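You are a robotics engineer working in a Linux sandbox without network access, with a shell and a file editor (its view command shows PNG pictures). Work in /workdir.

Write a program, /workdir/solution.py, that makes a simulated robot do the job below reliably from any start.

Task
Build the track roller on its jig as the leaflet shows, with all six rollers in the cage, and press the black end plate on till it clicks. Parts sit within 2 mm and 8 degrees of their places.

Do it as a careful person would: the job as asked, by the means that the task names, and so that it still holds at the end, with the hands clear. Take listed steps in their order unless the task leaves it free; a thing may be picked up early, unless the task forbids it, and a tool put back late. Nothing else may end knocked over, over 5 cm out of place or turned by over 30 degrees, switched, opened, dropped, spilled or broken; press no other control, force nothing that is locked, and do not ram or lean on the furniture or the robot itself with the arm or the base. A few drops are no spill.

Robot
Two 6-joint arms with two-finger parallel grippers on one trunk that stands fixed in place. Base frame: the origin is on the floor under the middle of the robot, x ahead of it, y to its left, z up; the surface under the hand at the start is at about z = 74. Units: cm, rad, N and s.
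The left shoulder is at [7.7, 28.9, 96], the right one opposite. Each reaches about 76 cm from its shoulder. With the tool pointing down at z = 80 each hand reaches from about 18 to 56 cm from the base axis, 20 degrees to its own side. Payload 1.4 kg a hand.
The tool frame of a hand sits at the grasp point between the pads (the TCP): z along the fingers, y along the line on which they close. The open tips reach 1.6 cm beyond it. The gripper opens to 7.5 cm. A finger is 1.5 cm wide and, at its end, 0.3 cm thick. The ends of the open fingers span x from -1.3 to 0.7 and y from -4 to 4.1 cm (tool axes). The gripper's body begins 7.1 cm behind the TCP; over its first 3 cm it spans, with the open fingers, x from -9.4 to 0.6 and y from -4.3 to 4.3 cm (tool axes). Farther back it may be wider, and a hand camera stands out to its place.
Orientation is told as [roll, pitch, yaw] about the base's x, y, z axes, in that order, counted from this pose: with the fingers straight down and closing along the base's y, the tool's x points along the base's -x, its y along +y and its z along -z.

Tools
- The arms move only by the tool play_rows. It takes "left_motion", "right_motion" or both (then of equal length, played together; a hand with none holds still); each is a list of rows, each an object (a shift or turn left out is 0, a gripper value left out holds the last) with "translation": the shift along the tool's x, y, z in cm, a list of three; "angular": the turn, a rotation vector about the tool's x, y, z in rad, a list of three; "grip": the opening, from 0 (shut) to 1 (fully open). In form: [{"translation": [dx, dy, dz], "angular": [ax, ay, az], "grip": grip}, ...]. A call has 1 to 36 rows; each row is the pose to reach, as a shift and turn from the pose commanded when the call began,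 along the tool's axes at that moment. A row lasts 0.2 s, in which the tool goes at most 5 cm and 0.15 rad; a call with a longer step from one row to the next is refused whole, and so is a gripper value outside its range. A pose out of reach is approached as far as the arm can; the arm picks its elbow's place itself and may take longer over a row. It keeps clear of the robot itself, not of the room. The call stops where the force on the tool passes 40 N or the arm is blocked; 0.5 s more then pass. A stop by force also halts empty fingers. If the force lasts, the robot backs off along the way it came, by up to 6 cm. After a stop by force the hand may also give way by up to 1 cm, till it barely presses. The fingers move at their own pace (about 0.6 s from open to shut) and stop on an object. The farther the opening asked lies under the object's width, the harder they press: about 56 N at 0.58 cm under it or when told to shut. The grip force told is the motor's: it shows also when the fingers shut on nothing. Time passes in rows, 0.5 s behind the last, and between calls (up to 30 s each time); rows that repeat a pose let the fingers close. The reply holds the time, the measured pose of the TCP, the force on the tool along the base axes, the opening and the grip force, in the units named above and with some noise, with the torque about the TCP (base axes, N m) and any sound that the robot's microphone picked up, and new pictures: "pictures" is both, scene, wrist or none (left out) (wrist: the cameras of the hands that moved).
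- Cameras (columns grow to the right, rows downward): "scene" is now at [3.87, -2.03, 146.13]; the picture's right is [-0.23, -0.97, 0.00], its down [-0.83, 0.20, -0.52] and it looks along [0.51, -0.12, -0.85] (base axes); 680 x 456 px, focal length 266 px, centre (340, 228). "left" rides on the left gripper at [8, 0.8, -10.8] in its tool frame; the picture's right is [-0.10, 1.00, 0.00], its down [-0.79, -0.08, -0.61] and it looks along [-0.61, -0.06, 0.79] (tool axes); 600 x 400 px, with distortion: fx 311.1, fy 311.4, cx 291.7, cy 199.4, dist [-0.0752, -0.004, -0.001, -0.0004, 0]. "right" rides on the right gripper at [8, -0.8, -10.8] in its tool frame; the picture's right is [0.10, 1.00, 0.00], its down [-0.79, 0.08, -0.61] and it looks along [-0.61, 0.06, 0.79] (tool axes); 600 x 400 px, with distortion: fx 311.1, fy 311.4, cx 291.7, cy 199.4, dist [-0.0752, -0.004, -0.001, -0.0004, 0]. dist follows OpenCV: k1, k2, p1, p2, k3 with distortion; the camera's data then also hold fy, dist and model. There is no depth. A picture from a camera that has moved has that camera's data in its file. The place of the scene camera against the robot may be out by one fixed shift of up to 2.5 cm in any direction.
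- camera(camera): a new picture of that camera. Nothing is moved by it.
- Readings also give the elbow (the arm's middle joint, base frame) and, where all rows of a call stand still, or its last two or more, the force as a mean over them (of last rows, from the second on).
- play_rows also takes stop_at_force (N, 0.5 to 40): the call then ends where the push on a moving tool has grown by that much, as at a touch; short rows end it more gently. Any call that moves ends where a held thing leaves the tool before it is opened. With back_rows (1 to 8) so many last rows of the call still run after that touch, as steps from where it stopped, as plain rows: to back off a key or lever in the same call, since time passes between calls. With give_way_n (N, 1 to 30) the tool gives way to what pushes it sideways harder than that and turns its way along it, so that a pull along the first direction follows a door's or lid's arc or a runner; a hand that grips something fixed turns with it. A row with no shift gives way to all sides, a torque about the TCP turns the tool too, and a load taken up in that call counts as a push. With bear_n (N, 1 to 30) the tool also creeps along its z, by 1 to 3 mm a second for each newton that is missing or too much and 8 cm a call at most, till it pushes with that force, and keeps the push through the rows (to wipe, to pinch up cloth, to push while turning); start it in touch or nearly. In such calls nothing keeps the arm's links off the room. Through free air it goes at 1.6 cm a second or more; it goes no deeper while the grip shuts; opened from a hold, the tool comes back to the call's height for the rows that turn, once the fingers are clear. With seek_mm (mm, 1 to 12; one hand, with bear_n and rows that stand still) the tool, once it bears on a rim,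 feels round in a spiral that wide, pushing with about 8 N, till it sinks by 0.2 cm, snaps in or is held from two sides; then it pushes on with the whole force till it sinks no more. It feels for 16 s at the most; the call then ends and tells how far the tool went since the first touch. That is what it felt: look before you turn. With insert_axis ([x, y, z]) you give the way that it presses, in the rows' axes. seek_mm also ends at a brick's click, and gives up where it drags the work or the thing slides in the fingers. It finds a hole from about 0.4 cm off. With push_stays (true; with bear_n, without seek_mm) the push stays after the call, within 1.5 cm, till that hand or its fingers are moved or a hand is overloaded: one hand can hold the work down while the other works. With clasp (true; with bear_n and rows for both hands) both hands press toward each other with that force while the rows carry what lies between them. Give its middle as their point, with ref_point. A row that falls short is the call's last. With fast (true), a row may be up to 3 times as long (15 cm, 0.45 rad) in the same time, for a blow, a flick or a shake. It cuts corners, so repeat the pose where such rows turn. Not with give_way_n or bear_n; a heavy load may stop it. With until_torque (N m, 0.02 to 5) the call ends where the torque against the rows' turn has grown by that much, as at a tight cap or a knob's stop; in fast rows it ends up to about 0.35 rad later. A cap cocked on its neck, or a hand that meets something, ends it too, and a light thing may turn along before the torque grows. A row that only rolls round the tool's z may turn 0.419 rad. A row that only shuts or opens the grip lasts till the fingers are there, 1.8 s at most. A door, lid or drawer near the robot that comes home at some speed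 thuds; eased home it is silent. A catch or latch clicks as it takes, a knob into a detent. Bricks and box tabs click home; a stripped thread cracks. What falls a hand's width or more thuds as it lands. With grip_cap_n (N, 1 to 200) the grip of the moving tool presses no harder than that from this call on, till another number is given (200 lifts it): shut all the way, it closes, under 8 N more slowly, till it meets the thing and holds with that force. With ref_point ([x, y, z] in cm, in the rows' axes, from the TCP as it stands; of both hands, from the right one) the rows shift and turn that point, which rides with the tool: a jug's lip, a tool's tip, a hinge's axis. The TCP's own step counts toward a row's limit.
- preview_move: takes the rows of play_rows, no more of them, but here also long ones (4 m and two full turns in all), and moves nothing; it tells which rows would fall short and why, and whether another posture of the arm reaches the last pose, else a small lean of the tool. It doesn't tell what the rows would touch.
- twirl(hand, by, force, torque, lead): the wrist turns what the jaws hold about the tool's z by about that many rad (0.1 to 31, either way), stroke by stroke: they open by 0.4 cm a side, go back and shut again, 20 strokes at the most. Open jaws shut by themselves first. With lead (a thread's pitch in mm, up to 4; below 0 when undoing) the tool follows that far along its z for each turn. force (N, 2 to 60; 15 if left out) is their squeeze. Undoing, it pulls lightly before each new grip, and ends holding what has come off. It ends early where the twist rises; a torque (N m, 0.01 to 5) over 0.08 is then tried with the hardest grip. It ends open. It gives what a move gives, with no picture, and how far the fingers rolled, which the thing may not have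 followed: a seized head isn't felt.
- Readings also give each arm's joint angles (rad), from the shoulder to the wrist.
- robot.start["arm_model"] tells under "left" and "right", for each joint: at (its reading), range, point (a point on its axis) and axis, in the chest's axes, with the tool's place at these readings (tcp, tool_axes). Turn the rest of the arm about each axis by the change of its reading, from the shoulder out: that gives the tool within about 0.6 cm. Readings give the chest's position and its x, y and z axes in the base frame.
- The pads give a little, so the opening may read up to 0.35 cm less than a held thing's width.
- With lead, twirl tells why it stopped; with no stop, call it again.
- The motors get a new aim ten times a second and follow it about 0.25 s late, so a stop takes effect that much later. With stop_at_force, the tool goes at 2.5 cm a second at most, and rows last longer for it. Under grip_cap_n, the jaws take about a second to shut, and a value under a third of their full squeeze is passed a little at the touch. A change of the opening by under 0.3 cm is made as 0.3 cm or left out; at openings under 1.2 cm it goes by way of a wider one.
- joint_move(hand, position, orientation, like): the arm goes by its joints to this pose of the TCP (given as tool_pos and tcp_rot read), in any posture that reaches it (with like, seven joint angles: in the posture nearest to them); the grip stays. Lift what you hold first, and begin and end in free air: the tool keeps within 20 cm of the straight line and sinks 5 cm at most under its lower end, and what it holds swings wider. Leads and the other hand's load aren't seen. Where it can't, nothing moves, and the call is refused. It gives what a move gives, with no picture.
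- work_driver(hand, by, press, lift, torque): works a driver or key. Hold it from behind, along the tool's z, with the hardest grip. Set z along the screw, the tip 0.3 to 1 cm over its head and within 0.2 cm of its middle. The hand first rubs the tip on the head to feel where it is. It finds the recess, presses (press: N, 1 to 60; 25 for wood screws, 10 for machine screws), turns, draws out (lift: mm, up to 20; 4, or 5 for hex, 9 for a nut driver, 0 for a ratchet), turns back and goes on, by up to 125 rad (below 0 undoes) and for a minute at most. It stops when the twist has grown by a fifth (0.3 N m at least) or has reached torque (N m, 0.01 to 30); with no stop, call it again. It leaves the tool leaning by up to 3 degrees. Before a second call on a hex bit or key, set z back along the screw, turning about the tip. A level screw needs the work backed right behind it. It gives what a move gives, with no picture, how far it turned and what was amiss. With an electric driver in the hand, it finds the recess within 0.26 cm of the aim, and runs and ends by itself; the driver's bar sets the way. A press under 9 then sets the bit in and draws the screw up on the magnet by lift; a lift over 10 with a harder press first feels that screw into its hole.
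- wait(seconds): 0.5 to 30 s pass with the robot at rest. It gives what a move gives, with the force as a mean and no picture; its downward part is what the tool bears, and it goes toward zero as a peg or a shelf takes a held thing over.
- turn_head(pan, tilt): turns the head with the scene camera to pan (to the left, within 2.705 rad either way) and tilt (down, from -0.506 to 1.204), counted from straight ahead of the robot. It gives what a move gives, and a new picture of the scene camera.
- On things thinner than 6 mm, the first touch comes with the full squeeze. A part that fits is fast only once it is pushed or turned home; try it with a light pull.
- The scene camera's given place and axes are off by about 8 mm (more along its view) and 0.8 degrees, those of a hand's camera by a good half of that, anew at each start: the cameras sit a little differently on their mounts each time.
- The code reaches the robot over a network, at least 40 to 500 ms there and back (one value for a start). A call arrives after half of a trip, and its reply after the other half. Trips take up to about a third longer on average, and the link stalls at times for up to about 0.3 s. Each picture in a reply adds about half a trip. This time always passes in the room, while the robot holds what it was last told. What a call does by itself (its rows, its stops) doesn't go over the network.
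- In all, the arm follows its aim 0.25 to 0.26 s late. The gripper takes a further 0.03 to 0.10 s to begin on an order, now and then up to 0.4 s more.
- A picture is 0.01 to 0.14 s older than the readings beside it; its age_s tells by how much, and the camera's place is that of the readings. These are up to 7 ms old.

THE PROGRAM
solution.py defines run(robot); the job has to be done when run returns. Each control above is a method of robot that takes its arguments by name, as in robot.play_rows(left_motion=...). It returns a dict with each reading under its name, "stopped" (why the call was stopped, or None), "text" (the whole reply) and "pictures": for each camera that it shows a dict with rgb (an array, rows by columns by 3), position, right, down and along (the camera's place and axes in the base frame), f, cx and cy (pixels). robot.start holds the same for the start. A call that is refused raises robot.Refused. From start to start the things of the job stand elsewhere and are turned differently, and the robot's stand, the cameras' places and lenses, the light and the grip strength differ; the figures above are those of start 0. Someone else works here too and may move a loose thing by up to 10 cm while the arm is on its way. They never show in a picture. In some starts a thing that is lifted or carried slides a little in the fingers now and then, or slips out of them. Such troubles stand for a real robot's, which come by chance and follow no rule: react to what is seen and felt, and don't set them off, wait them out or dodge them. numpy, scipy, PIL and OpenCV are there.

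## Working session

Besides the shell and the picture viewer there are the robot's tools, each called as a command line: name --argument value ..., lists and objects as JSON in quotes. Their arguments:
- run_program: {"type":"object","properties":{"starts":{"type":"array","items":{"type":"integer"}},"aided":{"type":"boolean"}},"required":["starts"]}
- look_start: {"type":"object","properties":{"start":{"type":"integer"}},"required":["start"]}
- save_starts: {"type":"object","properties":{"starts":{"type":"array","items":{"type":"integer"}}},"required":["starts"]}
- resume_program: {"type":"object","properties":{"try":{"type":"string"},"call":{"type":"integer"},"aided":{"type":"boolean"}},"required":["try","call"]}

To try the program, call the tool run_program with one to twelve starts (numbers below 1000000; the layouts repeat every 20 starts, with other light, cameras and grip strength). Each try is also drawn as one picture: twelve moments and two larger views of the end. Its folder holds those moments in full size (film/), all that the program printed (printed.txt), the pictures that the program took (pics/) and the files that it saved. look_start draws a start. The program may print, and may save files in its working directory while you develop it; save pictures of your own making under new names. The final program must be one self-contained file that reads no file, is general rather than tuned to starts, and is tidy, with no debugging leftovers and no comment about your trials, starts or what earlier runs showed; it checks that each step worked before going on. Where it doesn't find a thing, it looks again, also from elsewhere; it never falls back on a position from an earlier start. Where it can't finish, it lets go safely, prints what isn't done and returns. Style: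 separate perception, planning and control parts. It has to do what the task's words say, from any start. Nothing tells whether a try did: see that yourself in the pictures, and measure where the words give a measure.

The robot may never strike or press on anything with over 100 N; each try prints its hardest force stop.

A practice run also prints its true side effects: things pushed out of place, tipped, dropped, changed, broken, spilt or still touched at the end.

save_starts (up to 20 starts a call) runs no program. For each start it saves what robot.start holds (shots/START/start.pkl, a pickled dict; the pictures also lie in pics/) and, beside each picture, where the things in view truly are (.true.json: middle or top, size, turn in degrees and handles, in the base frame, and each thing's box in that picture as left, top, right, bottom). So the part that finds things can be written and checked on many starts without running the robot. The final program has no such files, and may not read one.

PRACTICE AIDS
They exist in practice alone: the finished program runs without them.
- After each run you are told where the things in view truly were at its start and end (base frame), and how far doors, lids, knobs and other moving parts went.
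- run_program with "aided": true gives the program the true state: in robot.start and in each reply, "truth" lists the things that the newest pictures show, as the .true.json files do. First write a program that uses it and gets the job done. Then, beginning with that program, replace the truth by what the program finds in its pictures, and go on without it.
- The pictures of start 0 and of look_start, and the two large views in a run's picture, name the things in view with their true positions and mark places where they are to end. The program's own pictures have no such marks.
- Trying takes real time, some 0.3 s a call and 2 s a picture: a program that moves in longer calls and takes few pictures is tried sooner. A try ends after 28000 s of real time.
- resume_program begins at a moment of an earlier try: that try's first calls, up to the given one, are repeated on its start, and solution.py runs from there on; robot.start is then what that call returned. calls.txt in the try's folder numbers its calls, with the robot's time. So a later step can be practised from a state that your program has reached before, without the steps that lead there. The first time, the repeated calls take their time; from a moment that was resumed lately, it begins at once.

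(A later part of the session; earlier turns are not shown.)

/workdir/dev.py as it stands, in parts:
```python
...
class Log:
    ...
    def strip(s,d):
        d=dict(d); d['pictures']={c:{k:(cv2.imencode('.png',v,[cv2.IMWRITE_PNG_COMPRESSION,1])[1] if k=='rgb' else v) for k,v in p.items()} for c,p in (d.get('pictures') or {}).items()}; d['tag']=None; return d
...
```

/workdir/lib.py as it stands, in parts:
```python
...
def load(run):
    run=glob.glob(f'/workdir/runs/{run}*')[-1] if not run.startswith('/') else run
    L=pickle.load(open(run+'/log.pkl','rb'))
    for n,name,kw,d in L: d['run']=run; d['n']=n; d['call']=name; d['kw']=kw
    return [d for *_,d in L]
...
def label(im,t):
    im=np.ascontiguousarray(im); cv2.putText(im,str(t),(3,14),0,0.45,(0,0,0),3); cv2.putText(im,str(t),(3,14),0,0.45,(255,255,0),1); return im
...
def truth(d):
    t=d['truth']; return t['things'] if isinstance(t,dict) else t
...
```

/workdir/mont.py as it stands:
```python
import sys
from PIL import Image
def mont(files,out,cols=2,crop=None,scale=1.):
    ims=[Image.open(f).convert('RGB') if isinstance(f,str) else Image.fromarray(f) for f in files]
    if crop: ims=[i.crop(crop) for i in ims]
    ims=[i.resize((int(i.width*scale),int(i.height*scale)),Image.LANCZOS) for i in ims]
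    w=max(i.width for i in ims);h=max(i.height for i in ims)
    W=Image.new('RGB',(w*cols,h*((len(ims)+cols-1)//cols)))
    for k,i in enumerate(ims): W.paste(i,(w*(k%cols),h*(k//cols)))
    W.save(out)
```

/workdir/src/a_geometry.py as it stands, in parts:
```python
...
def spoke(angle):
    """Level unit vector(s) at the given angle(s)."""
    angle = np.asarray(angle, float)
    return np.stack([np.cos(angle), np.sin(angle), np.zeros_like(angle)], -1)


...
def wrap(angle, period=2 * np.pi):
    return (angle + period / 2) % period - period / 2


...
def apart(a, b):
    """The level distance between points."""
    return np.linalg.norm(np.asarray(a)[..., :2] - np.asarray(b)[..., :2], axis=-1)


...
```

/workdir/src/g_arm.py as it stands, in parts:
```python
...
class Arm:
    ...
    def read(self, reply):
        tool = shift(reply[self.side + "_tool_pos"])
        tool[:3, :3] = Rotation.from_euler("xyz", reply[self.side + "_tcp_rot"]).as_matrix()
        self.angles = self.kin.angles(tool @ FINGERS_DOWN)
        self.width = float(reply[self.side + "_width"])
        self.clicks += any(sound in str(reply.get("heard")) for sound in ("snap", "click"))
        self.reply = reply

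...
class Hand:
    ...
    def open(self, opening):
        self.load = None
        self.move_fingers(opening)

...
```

View /workdir/a.png

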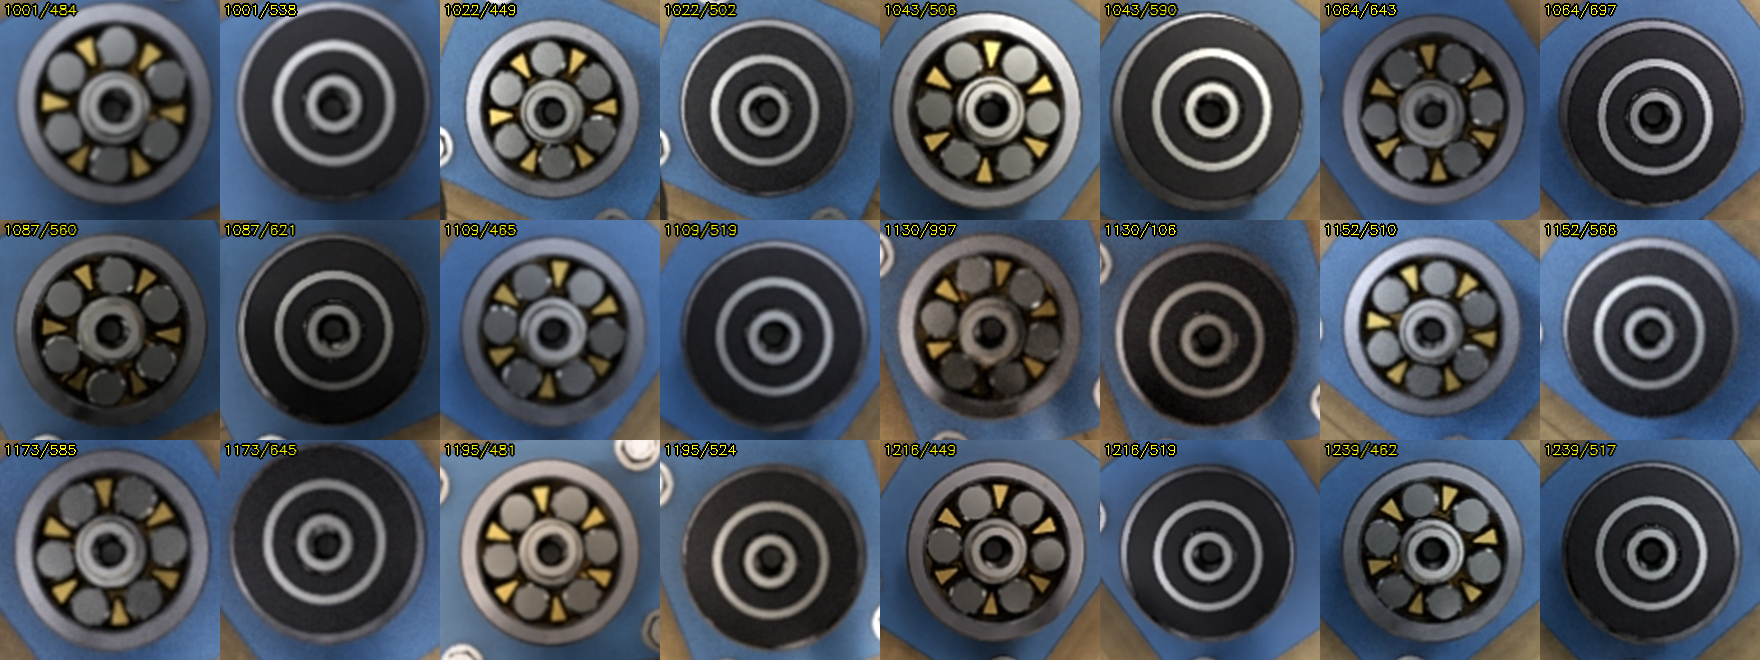

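```bash
cd /workdir && cat > tol.py <<'E'
from lib import *
import os
for run in sorted(sum((glob.glob('runs/%s*'%a) for a in sys.argv[1:]),[])):
    name=os.path.basename(run); L=load(name); P=[d for d in L if d['pictures'] and d.get('truth')]
    if 'built' not in open(run+'/printed.txt').read(): continue
    s=int(name.split('start')[1]); base=45 if s%20==17 else 0
    last=None
    for d in P:
        T=truth(d); r=[t for t in T if t['name']=='flanged inner race']; cg=[t for t in T if t['name']=='brass cage']; ty=[t for t in T if t['name']=='steel tyre']
        if not (r and cg and ty): continue
        c=np.array(r[0]['centre']); R=[t for t in T if t['name']=='bearing roller' and apart(t['centre'],c)<2.0 and abs(t['centre'][2]-77.8)<0.12]
        if len(R)==6: last=(d['n'],c,cg[0],ty[0],R)
    if not last: print(name,'none'); continue
    n,c,cg,ty,R=last; p=np.array([t['centre'] for t in R]); yaw=np.radians(cg['yaw'])
    def dev(o,a): return max(min(apart(q,o+1.66*spoke(a+k*np.pi/3)) for k in range(6)) for q in p)
    print(name,n,len(L),'cage turn %.1f'%np.degrees(wrap(yaw-np.radians(base+30),np.pi/3)),'cage off %.2f tyre off %.2f'%(apart(cg['centre'],c),apart(ty['centre'],c)),'roller vs jig %.2f vs cage turn %.2f vs cage %.2f'%(dev(c,np.radians(base+30)),dev(c,yaw),dev(np.array(cg['centre']),yaw)),'tilt',max(min(t['tilt'],180-t['tilt']) for t in R))
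E
python tol.py 032 033 035
```

```text
032_start400 389 442 cage turn 1.0 cage off 0.10 tyre off 0.10 roller vs jig 0.14 vs cage turn 0.14 vs cage 0.11 tilt 0
032_start401 492 495 cage turn 1.0 cage off 0.10 tyre off 0.10 roller vs jig 0.14 vs cage turn 0.17 vs cage 0.09 tilt 0
032_start402 461 464 cage turn 0.0 cage off 0.00 tyre off 0.10 roller vs jig 0.11 vs cage turn 0.11 vs cage 0.11 tilt 0
032_start403 471 474 cage turn -0.0 cage off 0.00 tyre off 0.10 roller vs jig 0.14 vs cage turn 0.14 vs cage 0.14 tilt 0
032_start404 565 568 cage turn 0.0 cage off 0.00 tyre off 0.00 roller vs jig 0.11 vs cage turn 0.11 vs cage 0.11 tilt 0
032_start405 426 472 cage turn 6.0 cage off 0.10 tyre off 0.10 roller vs jig 0.27 vs cage turn 0.15 vs cage 0.13 tilt 0
032_start406 366 421 cage turn 1.0 cage off 0.00 tyre off 0.10 roller vs jig 0.14 vs cage turn 0.14 vs cage 0.14 tilt 0
032_start407 460 495 cage turn -0.0 cage off 0.10 tyre off 0.10 roller vs jig 0.12 vs cage turn 0.12 vs cage 0.11 tilt 0
032_start408 431 461 cage turn -2.0 cage off 0.00 tyre off 0.10 roller vs jig 0.17 vs cage turn 0.12 vs cage 0.12 tilt 0
032_start409 426 468 cage turn -2.0 cage off 0.00 tyre off 0.00 roller vs jig 0.14 vs cage turn 0.14 vs cage 0.14 tilt 0
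032_start410 548 551 cage turn 0.0 cage off 0.10 tyre off 0.14 roller vs jig 0.24 vs cage turn 0.24 vs cage 0.18 tilt 0
032_start411 389 435 cage turn 3.0 cage off 0.00 tyre off 0.00 roller vs jig 0.20 vs cage turn 0.12 vs cage 0.12 tilt 0
033_start412 415 494 cage turn 1.0 cage off 0.00 tyre off 0.10 roller vs jig 0.14 vs cage turn 0.12 vs cage 0.12 tilt 0
033_start413 429 473 cage turn 1.0 cage off 0.10 tyre off 0.10 roller vs jig 0.11 vs cage turn 0.14 vs cage 0.15 tilt 0
033_start414 614 617 cage turn -28.0 cage off 0.00 tyre off 0.00 roller vs jig 0.84 vs cage turn 0.12 vs cage 0.12 tilt 0
033_start415 407 440 cage turn 1.0 cage off 0.00 tyre off 0.00 roller vs jig 0.11 vs cage turn 0.11 vs cage 0.11 tilt 0
033_start416 424 427 cage turn 0.0 cage off 0.00 tyre off 0.00 roller vs jig 0.08 vs cage turn 0.08 vs cage 0.08 tilt 0
033_start417 420 423 cage turn 1.0 cage off 0.10 tyre off 0.10 roller vs jig 0.13 vs cage turn 0.13 vs cage 0.12 tilt 0
033_start418 419 470 cage turn -0.0 cage off 0.00 tyre off 0.00 roller vs jig 0.11 vs cage turn 0.11 vs cage 0.11 tilt 0
033_start419 438 441 cage turn 1.0 cage off 0.00 tyre off 0.14 roller vs jig 0.11 vs cage turn 0.09 vs cage 0.09 tilt 0
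033_start423 551 581 cage turn -2.0 cage off 0.00 tyre off 0.10 roller vs jig 0.17 vs cage turn 0.14 vs cage 0.14 tilt 0
033_start426 461 464 cage turn 1.0 cage off 0.10 tyre off 0.10 roller vs jig 0.12 vs cage turn 0.11 vs cage 0.11 tilt 0
033_start433 598 648 cage turn -1.0 cage off 0.00 tyre off 0.10 roller vs jig 0.11 vs cage turn 0.09 vs cage 0.09 tilt 0
035_start424 452 455 cage turn 0.0 cage off 0.00 tyre off 0.00 roller vs jig 0.11 vs cage turn 0.11 vs cage 0.11 tilt 0
035_start440 419 471 cage turn 1.0 cage off 0.00 tyre off 0.10 roller vs jig 0.11 vs cage turn 0.11 vs cage 0.11 tilt 0
035_start445 486 489 cage turn -1.0 cage off 0.10 tyre off 0.10 roller vs jig 0.17 vs cage turn 0.16 vs cage 0.14 tilt 0
035_start451 431 434 cage turn 2.0 cage off 0.00 tyre off 0.00 roller vs jig 0.24 vs cage turn 0.20 vs cage 0.20 tilt 0
035_start454 576 579 cage turn 1.0 cage off 0.00 tyre off 0.10 roller vs jig 0.11 vs cage turn 0.09 vs cage 0.09 tilt 0
035_start460 493 496 cage turn 1.0 cage off 0.10 tyre off 0.10 roller vs jig 0.18 vs cage turn 0.18 vs cage 0.13 tilt 0
035_start463 447 482 cage turn -1.0 cage off 0.00 tyre off 0.00 roller vs jig 0.11 vs cage turn 0.08 vs cage 0.08 tilt 0
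035_start466 440 443 cage turn 1.0 cage off 0.10 tyre off 0.10 roller vs jig 0.14 vs cage turn 0.12 vs cage 0.09 tilt 0
035_start468 450 453 cage turn 0.0 cage off 0.00 tyre off 0.00 roller vs jig 0.09 vs cage turn 0.09 vs cage 0.09 tilt 0
035_start472 464 467 cage turn 0.0 cage off 0.00 tyre off 0.10 roller vs jig 0.17 vs cage turn 0.17 vs cage 0.17 tilt 0
035_start474 559 562 cage turn 0.0 cage off 0.00 tyre off 0.10 roller vs jig 0.09 vs cage turn 0.09 vs cage 0.09 tilt 0
035_start477 463 466 cage turn -1.0 cage off 0.00 tyre off 0.00 roller vs jig 0.13 vs cage turn 0.15 vs cage 0.15 tilt 0
```

```bash
cd /workdir && cat > strip.py <<'E'
# usage: strip.py RUN first last step : thumbnails of an unaided run's pictures
from lib import *
import os
run=glob.glob('runs/%s*'%sys.argv[1])[-1]; a,b,st=map(int,sys.argv[2:5])
fs=sorted(glob.glob(run+'/pics/*.png'),key=lambda f:int(os.path.basename(f).split('_')[0])); fs=[f for f in fs if a<=int(os.path.basename(f).split('_')[0])<=b][::st]
mont([label(cv2.resize(np.array(Image.open(f).convert('RGB'))[:300,90:490],(220,165),interpolation=cv2.INTER_AREA),os.path.basename(f)[:-4]) for f in fs],'a.png',8)
E
python strip.py 036_start1130 400 1010 3
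```

```text
(no output)
```

View /workdir/a.png

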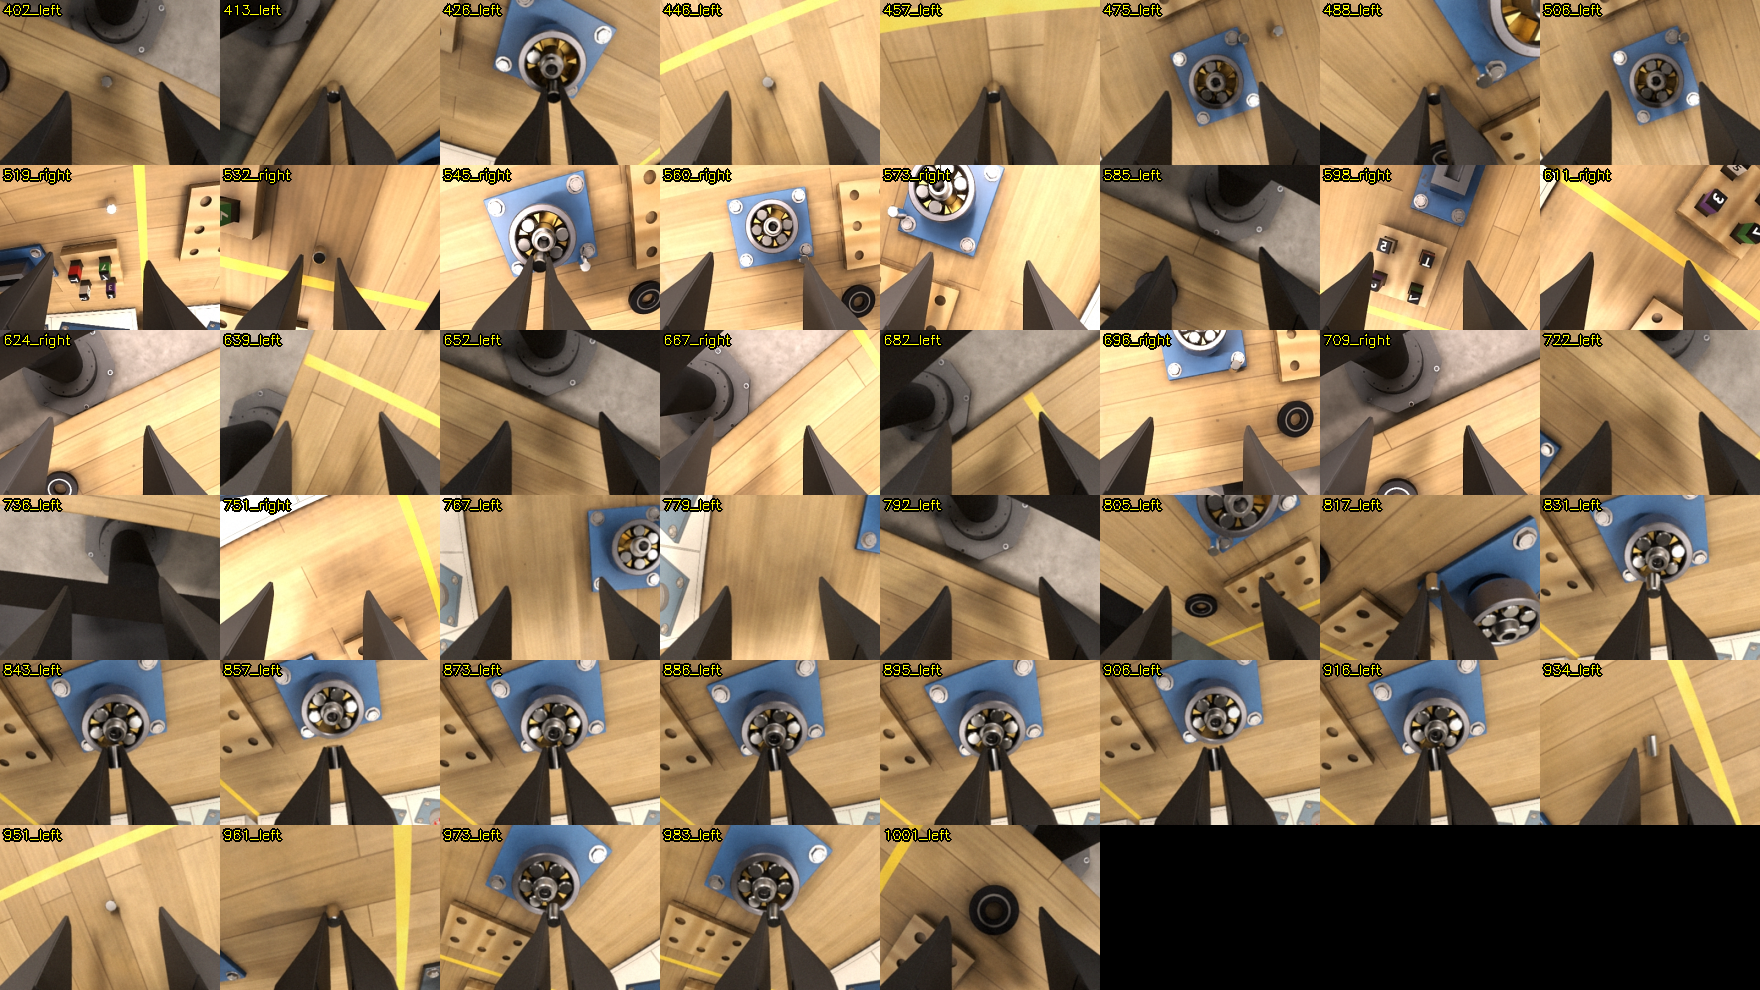

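```bash
cd /workdir && ls start0 start0/pics shots/0 shots/0/pics; python - <<'E'
import json,glob
f=sorted(glob.glob('shots/0/pics/*.true.json'))[-1]; d=json.load(open(f)); 
print(type(d), d.keys() if isinstance(d,dict) else '')
for k,v in (d.items() if isinstance(d,dict) else []):
    if k!='things': print(k,str(v)[:1500])
T=d['things'] if isinstance(d,dict) else d
for t in T[:5]: print(t)
E
```

```text
shots/0:
pics
start.pkl

shots/0/pics:
000_left.json
000_left.png
000_left.true.json
000_right.json
000_right.png
000_right.true.json
000_scene.json
000_scene.png
000_scene.true.json

start0:
pics

start0/pics:
000_left.json
000_left.png
000_right.json
000_right.png
000_scene.json
000_scene.png
<class 'dict'> dict_keys(['time_s', 'things'])
time_s 0.0
{'name': 'flanged inner race', 'centre': [52.4, 16.5, 75.8], 'size': [5.2, 5.2, 3.7], 'yaw': -125.0, 'tilt': 0, 'foot_top_z': [74.0, 77.7]}
{'name': 'brass cage', 'centre': [50.9, -0.3, 74.9], 'size': [4.5, 4.5, 1.8], 'yaw': -179.0, 'tilt': 0, 'foot_top_z': [74.0, 75.8], 'box': [294, 205, 309, 219]}
{'name': 'steel tyre', 'centre': [56.6, -10.3, 75.2], 'size': [5.9, 5.9, 2.4], 'yaw': 2.0, 'tilt': 0, 'foot_top_z': [74.0, 76.3], 'box': [320, 183, 338, 201]}
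{'name': 'bearing roller', 'centre': [33.3, -2.2, 75.0], 'size': [1.2, 1.2, 2.0], 'yaw': -107.0, 'tilt': 0, 'foot_top_z': [74.0, 76.0]}
{'name': 'bearing roller', 'centre': [56.3, 5.4, 75.0], 'size': [1.2, 1.2, 2.0], 'yaw': 36.0, 'tilt': 0, 'foot_top_z': [74.0, 76.0]}
```

View /workdir/start0/pics/000_scene.png

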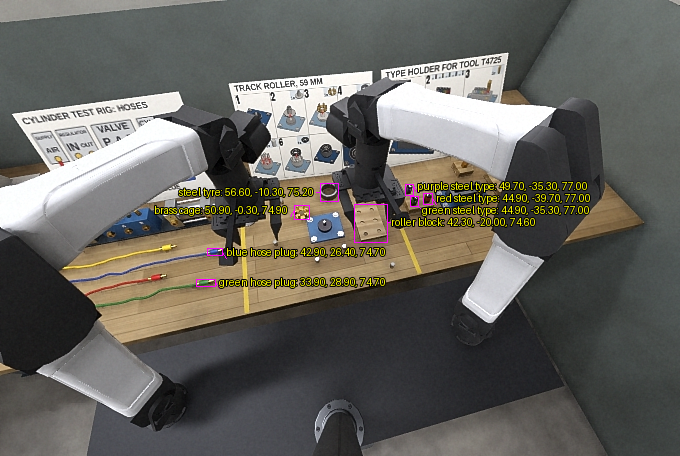

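```bash
cd /workdir && sed -n 60,203p src/a_geometry.py; grep -n "TIP\b.*=\|TIP_FRONT.*=\|def finger_back\|def finger_thickness" -A2 src/b_view.py src/c_jig.py | head -30; awk '$1>=440 && $1<=530' runs/033_start414/dbg.txt | grep -v " jig \| gap " | cut -c1-130
```

```text
def invert(pose):
    return np.linalg.inv(pose)


def carry(pose, points):
    """Points, given in the frame of pose, in the frame that pose is given in."""
    return np.asarray(points, float) @ pose[:3, :3].T + pose[:3, 3]


def carried(poses, points):
    """For each of many poses, the points that ride with it."""
    return points @ poses[:, :3, :3].swapaxes(1, 2) + place_of(poses)[:, None]


def place_of(pose):
    return pose[..., :3, 3]


def heading_of(pose):
    return float(np.arctan2(pose[1, 0], pose[0, 0]))


def lean_of(pose):
    """The angle between the z axis of pose and the vertical."""
    return float(np.arccos(np.clip(pose[2, 2], -1, 1)))


def upright(point, yaw=0.0):
    return shift(point) @ turn(2, yaw)


def hand_pose(point, yaw, tilt):
    """The tool at point, fingers down, then tilted away from its camera and turned."""
    return shift(point) @ turn(2, yaw) @ turn(1, -np.asarray(tilt)) @ FINGERS_DOWN


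def spoke(angle):
    """Level unit vector(s) at the given angle(s)."""
    angle = np.asarray(angle, float)
    return np.stack([np.cos(angle), np.sin(angle), np.zeros_like(angle)], -1)


def unit(vectors):
    return vectors / (np.linalg.norm(vectors, axis=-1, keepdims=True) + 1e-12)


def wrap(angle, period=2 * np.pi):
    return (angle + period / 2) % period - period / 2


def grid_of(*choices):
    """All combinations of the choices, as one flat array for each."""
    return [values.ravel() for values in np.meshgrid(*choices)]


def apart(a, b):
    """The level distance between points."""
    return np.linalg.norm(np.asarray(a)[..., :2] - np.asarray(b)[..., :2], axis=-1)


def beyond_box(points, half):
    """How far points lie outside a level rectangle about the origin; below zero inside."""
    over = np.abs(np.asarray(points)[..., :2]) - half
    return np.linalg.norm(np.maximum(over, 0), axis=-1) + np.minimum(over.max(-1), 0)


class Kinematics:
    """One arm's chain. Its six angles count from the arm standing straight up."""

    AXES = (2, 1, 1, 1, 0, 2)
    REPORTED = [0, 1, 3, 4, 5, 6]
    LEAST_BEND = 0.47

    def __init__(self, start, side):
        model = start["arm_model"][side]
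        chest = np.array(start["chest position"], float)
        points = np.array(model["point"])[self.REPORTED] + chest
        axes = unit(np.array(model["axis"])[self.REPORTED])
        tool = shift(chest + model["tcp"])
        tool[:3, :3] = Rotation.from_matrix(np.array(model["tool_axes"]).T).as_matrix()
        wrist = points[4] + axes[4] * ((points[5] - points[4]) @ axes[4])
        self.base = np.r_[points[0, :2], points[1, 2]]
        self.shoulder = float(apart(points[1], points[0]))
        self.upper = np.linalg.norm(points[2] - points[1])
        self.fore = np.linalg.norm(points[3] - points[2])
        self.link = np.linalg.norm(wrist - points[3])
        self.wrist = carry(invert(tool), wrist)
        angles = self.angles(tool)
        frames = self.frames(angles)
        sense = np.array([np.sign(frames[j][:3, a] @ axes[j]) for j, a in enumerate(self.AXES)])
        room = (np.array(model["range"]) - np.array(model["at"])[:, None])[self.REPORTED]
        self.limits = np.sort(angles[:, None] + sense[:, None] * room, axis=1)
        self.limits[2, 0] = max(self.limits[2, 0], self.LEAST_BEND)

    def frames(self, angles):
        """The poses of the six joints and of the tool."""
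        angles = np.asarray(angles, float)
        offsets = (self.base, self.shoulder * X, self.upper * Z, self.fore * Z,
                   self.link * Z, 0 * Z)
        pose, frames = np.eye(4), []
        for joint, (offset, axis) in enumerate(zip(offsets, self.AXES)):
            pose = pose @ shift(offset) @ turn(axis, angles[..., joint])
            frames.append(pose)
        return frames + [pose @ shift(-self.wrist)]

    def tool(self, angles):
        return self.frames(angles)[-1]

    def angles(self, tool):
        """The joint angles for the tool's pose(s); out of reach, the elbow is straight."""
        wrist = place_of(tool) + tool[..., :3, :3] @ self.wrist - self.base
        swing = np.arctan2(wrist[..., 1], wrist[..., 0])
        local = turn(2, -swing) @ tool
        pitch = np.arctan2(local[..., 0, 2], local[..., 2, 2]) % (2 * np.pi)
        out = np.hypot(wrist[..., 0], wrist[..., 1]) - self.shoulder - self.link * np.sin(pitch)
        up = wrist[..., 2] - self.link * np.cos(pitch)
        cosine = (out**2 + up**2 - self.upper**2 - self.fore**2) / (2 * self.upper * self.fore)
        bend = np.arccos(np.clip(cosine, -1, 1))
        lift = np.arctan2(out, up) - np.arctan2(self.fore * np.sin(bend),
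                                                self.upper + self.fore * np.cos(bend))
        sway = -np.arcsin(np.clip(local[..., 1, 2], -1, 1))
        roll = np.arctan2(local[..., 1, 0], local[..., 1, 1])
        return np.stack([swing, lift, bend, pitch - lift - bend, sway, roll], -1)

    def slack(self, angles):
        """How far the angles keep from the nearest joint limit; below zero beyond it."""
        return np.minimum(angles - self.limits[:, 0], self.limits[:, 1] - angles).min(-1)

    def weight_torques(self, angles):
        """Roughly what gravity asks of each joint, in N m."""
        frames = self.frames(angles)
        at = [place_of(frame) for frame in frames]
        hand = place_of(frames[6] @ shift([-3.5, 0, -9]))
        masses = ((1, 1.4, (at[1] + at[2]) / 2), (2, 0.9, 0.4 * at[2] + 0.6 * at[3]),
                  (3, 0.4, at[4]), (4, 0.4, at[5]), (5, 0.7, hand))
        torques = np.zeros(np.shape(angles))
        for joint, axis in enumerate(self.AXES):
            for last, mass, centre in masses:
                if last >= joint:
                    moment = np.cross(centre - at[joint], -0.0981 * mass * Z)
                    torques[..., joint] += (moment * frames[joint][..., :3, axis]).sum(-1)
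        return torques
src/c_jig.py:89:TIP = 1.6
src/c_jig.py:90:TIP_FRONT, TIP_BACK = 0.6, -0.5
src/c_jig.py-91-FULL_OPENING = 7.5
src/c_jig.py-92-PLATFORM, PLATFORM_TOP = 16.0, 85.5
--
src/c_jig.py:95:def finger_back(z):
src/c_jig.py-96-    """The x of a finger's slanted edge."""
src/c_jig.py-97-    return np.interp(z, [-4.7, -3.8, -2.7, TIP], [-9.4, -6.45, -4.95, TIP_BACK])
--
src/c_jig.py:100:def finger_thickness(z):
src/c_jig.py-101-    return np.interp(z, [-6.0, -2.0, TIP], [2.6, 1.0, 0.3])
src/c_jig.py-102-
442 load 0.52 0.52 [0.0 -0.0 0.0 0.0 -0.0 -0.0] 0.25
442 turned 1.00 0.38 0.22
442   off [0.1 -0.3 17.0]
443   in 0.35 [-0.7 -0.6 -0.5] [0.20 -0.10 1.60]
444   in 0.00 [-0.6 -0.5 -1.6] [0.30 -0.40 0.10]
447   caught 1.02 65.74
451 load 0.29 0.48 [0.7 0.0 0.5 -0.0 -0.1 -0.0] 0.25
451 load 0.29 0.48 [0.7 0.0 0.5 -0.0 -0.1 -0.0] 0.70
451 turned 0.95 0.42 -0.17
451   off [0.8 0.6 33.4]
457 load 0.31 0.56 [-0.8 0.1 -0.4 -0.0 0.0 -0.0] 0.25
457 load 0.31 0.56 [-0.8 0.1 -0.4 -0.0 0.0 -0.0] 0.70
457 turned 1.00 0.38 -0.07
457   off [0.3 0.5 17.0]
463 load 0.24 0.52 [-0.8 0.0 -0.3 -0.0 -0.0 0.0] 0.25
463 load 0.24 0.52 [-0.8 0.0 -0.3 -0.0 -0.0 0.0] 0.70
463 MISHAP the roller sits awry in the fingers
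467   unload 1.40 [36.1 -1.4 75.6]
474 recognise roller [36.1 -1.4 74.0] 1.00 [[1.00 [0.1 0.2 0.0]]]
474 locate roller 0.85 1.00 [0.6 0.4 -0.0]
475 TAKE roller [36.3 -1.1 74.0] left 5.20 [310.0 15.0] [330.0 15.0]
479 locate roller 0.61 1.00 [1.8 -1.6 0.0]
479   off [7.9 -1.1 5.1]
481 locate roller 0.60 1.00 [-0.1 -0.2 0.0]
481   off [0.6 0.1 -0.1]
483   shut 1.05 [1.0 0.1 -0.9]
484 load 0.85 0.54 [-0.4 0.1 0.0 -0.0 -0.0 0.0] 0.25
488 load 0.88 0.54 [-0.4 -0.0 0.3 0.0 -0.1 -0.0] 0.25
488 turned 0.88 0.69 0.13
488   off [-2.2 0.4 28.0]
491 load 0.85 0.54 [-0.0 -0.0 0.0 0.0 -0.0 0.0] 0.25
491 turned 0.90 0.60 0.10
491   off [-0.3 -0.4 13.6]
492   in 0.35 [-0.6 -0.2 0.1] [0.50 0.90 1.10]
493   in 0.00 [-1.3 0.1 -1.3] [0.00 0.40 0.80]
496   caught 0.00 70.30
501 turned 0.94 1.00 -0.48
501 work roller 0.00 0.58 1.00 [0.2 -0.1 -0.4 -0.0 0.1 -0.0]
501 work roller 1.26 0.60 1.00 [0.1 -0.2 12.3 0.2 0.2 -0.0]
501 work roller 2.10 0.51 1.00 [-0.4 -0.4 20.0 0.4 -0.3 -0.0]
506 recognise roller [61.2 -8.8 74.0] 0.92 []
511 recognise roller [54.8 15.2 74.0] 0.79 [[1.00 [0.1 0.0 0.0]]]
511 locate roller 0.71 1.00 [0.8 0.8 -0.0]
511 TAKE roller [55.0 15.3 74.0] left 4.90 [340.0 15.0] [30.0 15.0]
515 locate roller 0.67 1.00 [-1.3 -0.4 0.0]
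515   off [5.1 -2.2 11.7]
520 locate roller 0.70 1.00 [0.0 -0.1 0.0]
520   off [-0.1 0.6 -0.8]
522   shut 1.05 [0.9 0.3 -0.8]
523 load 0.73 0.54 [-0.2 -0.0 0.0 0.0 -0.0 0.0] 0.25
527 load 0.62 0.54 [-0.4 0.0 0.2 -0.0 -0.1 -0.0] 0.25
527 turned 0.93 0.56 0.14
527   off [-2.7 -0.9 25.4]
```

```bash
cd /workdir && python - <<'E'
from lib import *
for run in ('033*414','032*405','033*424'):
    L=load(run); prev=None
    for d in L:
        if d['pictures'] and d.get('truth'):
            c=[t for t in truth(d) if t['name']=='brass cage' and t['centre'][2]>77]
            if c and (prev is None or abs(c[0]['yaw']-prev)>1.5): prev=c[0]['yaw']; print(run,d['n'],c[0]['yaw'],c[0]['centre'])
E
awk '$1>=527 && $1<=580' runs/033_start414/dbg.txt | grep -v " jig \| gap " | cut -c1-130
```

```text
033*414 147 -31.0 [49.1, 3.3, 81.7]
033*414 182 -28.0 [48.7, 3.5, 77.4]
033*414 568 -58.0 [48.8, 3.5, 77.4]
032*405 119 30.0 [43.8, 3.4, 82.2]
032*405 282 34.0 [43.8, 3.5, 77.4]
032*405 318 36.0 [43.8, 3.6, 77.4]
033*424 119 150.0 [34.0, -6.5, 81.5]
033*424 423 165.0 [33.8, -6.4, 77.4]
527 load 0.62 0.54 [-0.4 0.0 0.2 -0.0 -0.1 -0.0] 0.25
527 turned 0.93 0.56 0.14
527   off [-2.7 -0.9 25.4]
531 load 0.69 0.54 [0.0 0.0 0.0 0.0 -0.0 -0.0] 0.25
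531 turned 0.92 0.54 0.02
531   off [-0.0 -0.5 14.4]
532   in 0.35 [-0.4 0.2 -1.6] [0.50 -1.20 0.40]
533   in 0.00 [-0.6 0.4 -1.5] [0.00 -0.20 0.50]
536   caught 0.00 71.14
541 turned 0.94 1.00 0.50
541 work roller 0.00 0.71 1.00 [-0.5 0.3 0.5 -0.3 -0.6 0.0]
541 work roller 1.26 0.68 1.00 [-1.9 0.3 10.8 -0.4 -1.7 0.0]
545 turned 0.94 1.00 -0.05
545 work roller 0.00 0.77 1.00 [-0.2 -0.0 -0.0 0.0 -0.2 0.0]
545 work roller 1.26 0.58 1.00 [0.7 -0.2 11.9 0.2 0.7 0.0]
545 work roller 2.10 0.57 1.00 [-0.1 -0.8 21.0 0.8 -0.1 -0.0]
545 work roller 0.00 0.54 1.00 [-0.0 0.2 0.1 -0.1 -0.0 0.0]
545 work roller 1.26 0.62 1.00 [-0.9 0.2 12.3 -0.2 -0.9 0.0]
545 work roller 2.10 0.58 1.00 [-1.9 0.4 20.5 -0.3 -1.8 -0.0]
545 work roller 0.00 0.69 1.00 [-0.3 -0.1 -1.0 0.1 -0.2 -0.0]
545 work roller 1.26 0.62 1.00 [0.1 -0.1 12.4 0.2 0.1 0.0]
545 work roller 2.10 0.52 1.00 [-0.4 -0.2 20.2 0.2 -0.3 -0.0]
545 work roller 0.00 0.71 1.00 [1.2 0.6 1.0 -0.6 1.1 0.0]
545 work roller 1.26 0.60 1.00 [0.7 0.9 11.1 -0.8 0.9 -0.0]
545 work roller 2.10 0.40 1.00 [0.4 0.4 21.3 -0.4 0.4 -0.0]
545 work roller 0.00 0.54 1.00 [0.9 0.5 0.4 -0.4 0.9 0.0]
545 work roller 1.26 0.69 1.00 [-0.1 0.3 11.8 -0.2 0.1 0.0]
545 work roller 2.10 0.56 1.00 [-0.6 -0.0 19.4 -0.0 -0.4 0.0]
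545 work roller 0.00 0.50 0.96 [-0.1 0.1 -0.0 -0.1 -0.2 0.0]
545 work roller 1.26 0.67 1.00 [-1.6 0.4 11.6 -0.4 -1.5 -0.0]
549 turned 0.93 0.56 0.03
549 work roller 0.00 0.77 0.71 [0.3 0.1 0.9 -0.1 0.1 -0.0]
549 work roller 1.26 0.26 1.00 [-0.4 -0.2 10.6 0.0 0.1 0.0]
549 work roller 0.00 0.62 1.00 [0.7 0.4 0.6 -0.8 0.2 0.0]
553 recognise end plate [64.0 -7.6 74.0] 1.00 [[1.00 [0.0 -0.2 0.0]]]
553 locate end plate 1.00 1.00 [2.7 0.5 -0.0]
554 TAKE end plate [64.3 -7.7 74.0] right 5.10 [20.0 36.0] [60.0 36.0]
559 locate end plate 0.76 1.00 [-3.3 0.1 -0.1]
559   off [-9.3 -6.9 -8.1]
561 locate end plate 1.00 1.00 [-0.2 -0.0 -0.0]
561   off [-0.6 -0.4 0.2]
563   shut 5.07 [-0.9 -0.5 -0.5]
564 load 1.00 0.95 [-0.6 -0.1 -0.2 -0.1 0.1 0.0] 0.25
568 load 0.20 0.95 [-0.4 -0.1 -0.2 0.0 -0.8 0.0] 0.25
568 load 0.96 0.95 [0.4 0.0 -4.6 0.0 1.6 -0.0] 0.70
568   off [19.0 44.3 39.0]
574 load 0.99 0.95 [-0.0 0.0 -0.1 -0.0 0.1 0.0] 0.25
574   off [0.9 -0.9 15.5]
579 load 0.99 0.95 [-0.0 0.0 -0.0 -0.0 0.0 0.0] 0.25
579   off [0.2 1.2 16.5]
```

```bash
cd /workdir && python - <<'E'
from lib import *
for run,a,b in (('033*414',540,580),('033*424',395,430),('032*405',255,320)):
    L=load(run); prev=None
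    for d in L:
        if a<=d['n']<=b and d['pictures'] and d.get('truth'):
            T=truth(d); r=[t for t in T if t['name']=='flanged inner race']
            if r: print(run,d['n'],[(t['name'][-4:],t['yaw'],t['centre'][2],t['tilt']) for t in T if apart(t['centre'],r[0]['centre'])<6 and t['name']!='bearing roller'],[round(np.degrees(np.arctan2(t['centre'][1]-r[0]['centre'][1],t['centre'][0]-r[0]['centre'][0]))) for t in T if apart(t['centre'],r[0]['centre'])<3 and t['name']=='bearing roller'])
L=load('033*414')
for d in L[563:570]: print(d['n'],d['t'],d['right_tool_pos'],d['right_contact_force'],d.get('heard'),len(d['kw'].get('right_motion',[])))
E
```

```text
033*414 541 [('race', 81.0, 77.8, 0), ('cage', -28.0, 77.4, 0), ('tyre', -165.0, 77.7, 0)] [156, -90, -28, 93, -147, 36]
033*414 545 [('race', 81.0, 77.8, 0), ('cage', -28.0, 77.4, 0), ('tyre', -165.0, 77.7, 0)] [156, -90, -28, 93, -147, 36]
033*414 549 [('race', 81.0, 77.8, 0), ('cage', -28.0, 77.4, 0), ('tyre', -165.0, 77.7, 0)] [156, -90, -28, 93, -147, 36]
033*414 553 [('race', 81.0, 77.8, 0), ('cage', -28.0, 77.4, 0), ('tyre', -165.0, 77.7, 0)] [156, -90, -28, 93, -147, 36]
033*414 559 [('race', 81.0, 77.8, 0), ('cage', -28.0, 77.4, 0), ('tyre', -165.0, 77.7, 0)] [156, -90, -28, 93, -147, 36]
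033*414 561 [('race', 81.0, 77.8, 0), ('cage', -28.0, 77.4, 0), ('tyre', -165.0, 77.7, 0)] [156, -90, -28, 93, -147, 36]
033*414 564 [('race', 81.0, 77.8, 0), ('cage', -28.0, 77.4, 0), ('tyre', -165.0, 77.7, 0)] [156, -90, -28, 93, -147, 36]
033*414 568 [('race', 81.0, 77.8, 0), ('cage', -58.0, 77.4, 0), ('tyre', 141.0, 77.7, 0), ('late', -4.0, 83.1, 5)] [123, -120, -57, 62, -177, 3]
033*414 574 [('race', 81.0, 77.8, 0), ('cage', -58.0, 77.4, 0), ('tyre', 141.0, 77.7, 0), ('late', -8.0, 80.7, 0)] [123, -120, -57, 62, -177, 3]
033*414 579 [('race', 81.0, 77.8, 0), ('cage', -58.0, 77.4, 0), ('tyre', 141.0, 77.7, 0), ('late', -8.0, 80.8, 0)] [123, -120, -57, 62, -177, 3]
033*424 396 [('race', -116.0, 77.8, 0), ('cage', 150.0, 77.4, 0), ('tyre', 54.0, 77.7, 0)] [153, -33, -150, 30, 90]
033*424 398 [('race', -116.0, 77.8, 0), ('cage', 150.0, 77.4, 0), ('tyre', 54.0, 77.7, 0)] [153, -33, -150, 30, 90]
033*424 401 [('race', -116.0, 77.8, 0), ('cage', 150.0, 77.4, 0), ('tyre', 54.0, 77.7, 0)] [153, -33, -150, 30, 90]
033*424 405 [('race', -116.0, 77.8, 0), ('cage', 150.0, 77.4, 0), ('tyre', 54.0, 77.7, 0)] [-90, 153, -33, -150, 30, 90]
033*424 410 [('race', -116.0, 77.8, 0), ('cage', 150.0, 77.4, 0), ('tyre', 54.0, 77.7, 0)] [-94, 153, -33, -150, 30, 90]
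033*424 413 [('race', -116.0, 77.8, 0), ('cage', 150.0, 77.4, 0), ('tyre', 54.0, 77.7, 0)] [-93, 153, -33, -150, 30, 90]
033*424 423 [('race', -113.0, 77.8, 0), ('cage', 165.0, 77.4, 0), ('tyre', 58.0, 77.7, 0)] [-73, 166, -9, -133, 47, 103]
033*424 428 [('race', -113.0, 77.8, 0), ('cage', 165.0, 77.4, 0), ('tyre', 58.0, 77.7, 0)] [-73, 166, -9, -133, 47, 103]
032*405 259 [('race', 119.0, 77.8, 0), ('cage', 29.0, 77.4, 0), ('tyre', -7.0, 77.7, 0)] [152, -149]
032*405 262 [('race', 119.0, 77.8, 0), ('cage', 29.0, 77.4, 0), ('tyre', -7.0, 77.7, 0)] [152, -149]
032*405 266 [('race', 119.0, 77.8, 0), ('cage', 29.0, 77.4, 0), ('tyre', -7.0, 77.7, 0)] [-79, 152, -149]
032*405 268 [('race', 119.0, 77.8, 0), ('cage', 29.0, 77.4, 0), ('tyre', -7.0, 77.7, 0)] [-90, 152, -149]
032*405 271 [('race', 119.0, 77.8, 0), ('cage', 29.0, 77.4, 0), ('tyre', -7.0, 77.7, 0)] [-90, 152, -149]
032*405 282 [('race', 118.0, 77.8, 0), ('cage', 34.0, 77.4, 0), ('tyre', -9.0, 77.7, 0)] [-83, 155, -144]
032*405 286 [('race', 118.0, 77.8, 0), ('cage', 34.0, 77.4, 0), ('tyre', -9.0, 77.7, 0)] [-83, 155, -144]
032*405 290 [('race', 118.0, 77.8, 0), ('cage', 34.0, 77.4, 0), ('tyre', -9.0, 77.7, 0)] [-83, 155, -144]
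032*405 292 [('race', 118.0, 77.8, 0), ('cage', 34.0, 77.4, 0), ('tyre', -9.0, 77.7, 0)] [-83, 155, -144]
032*405 295 [('race', 118.0, 77.8, 0), ('cage', 34.0, 77.4, 0), ('tyre', -9.0, 77.7, 0)] [-83, 155, -144]
032*405 299 [('race', 118.0, 77.8, 0), ('cage', 34.0, 77.4, 0), ('tyre', -9.0, 77.7, 0)] [31, -83, 155, -144]
032*405 303 [('race', 118.0, 77.8, 0), ('cage', 34.0, 77.4, 0), ('tyre', -9.0, 77.7, 0)] [35, -83, 155, -144]
032*405 305 [('race', 118.0, 77.8, 0), ('cage', 34.0, 77.4, 0), ('tyre', -9.0, 77.7, 0)] [32, -83, 155, -144]
032*405 308 [('race', 118.0, 77.8, 0), ('cage', 34.0, 77.4, 0), ('tyre', -9.0, 77.7, 0)] [33, -86, 152, -147]
032*405 318 [('race', 117.0, 77.8, 0), ('cage', 36.0, 77.4, 0), ('tyre', -8.0, 77.7, 0)] [38, -83, 152, -147]
563 1547.8 [62.58, -6.94, 76.33] [-4.4, -2.7, 3.0] None 3
564 1548.6 [62.59, -6.93, 76.33] [-3.7, -2.6, 3.7] None 1
565 1550.1 [62.66, -6.92, 76.65] [2.5, -0.3, -1.8] None 4
566 1553.8 [50.14, -0.53, 82.44] [6.5, -4.2, -3.2] None 15
567 1557.4 [45.28, 7.1, 85.69] [-0.4, 0.2, -0.1] None 15
568 1558.3 [45.28, 7.11, 85.68] [0.3, -0.3, 0.1] None 1
569 1563.0 [47.95, 3.63, 83.21] [0.1, 0.8, -0.8] None 18
```

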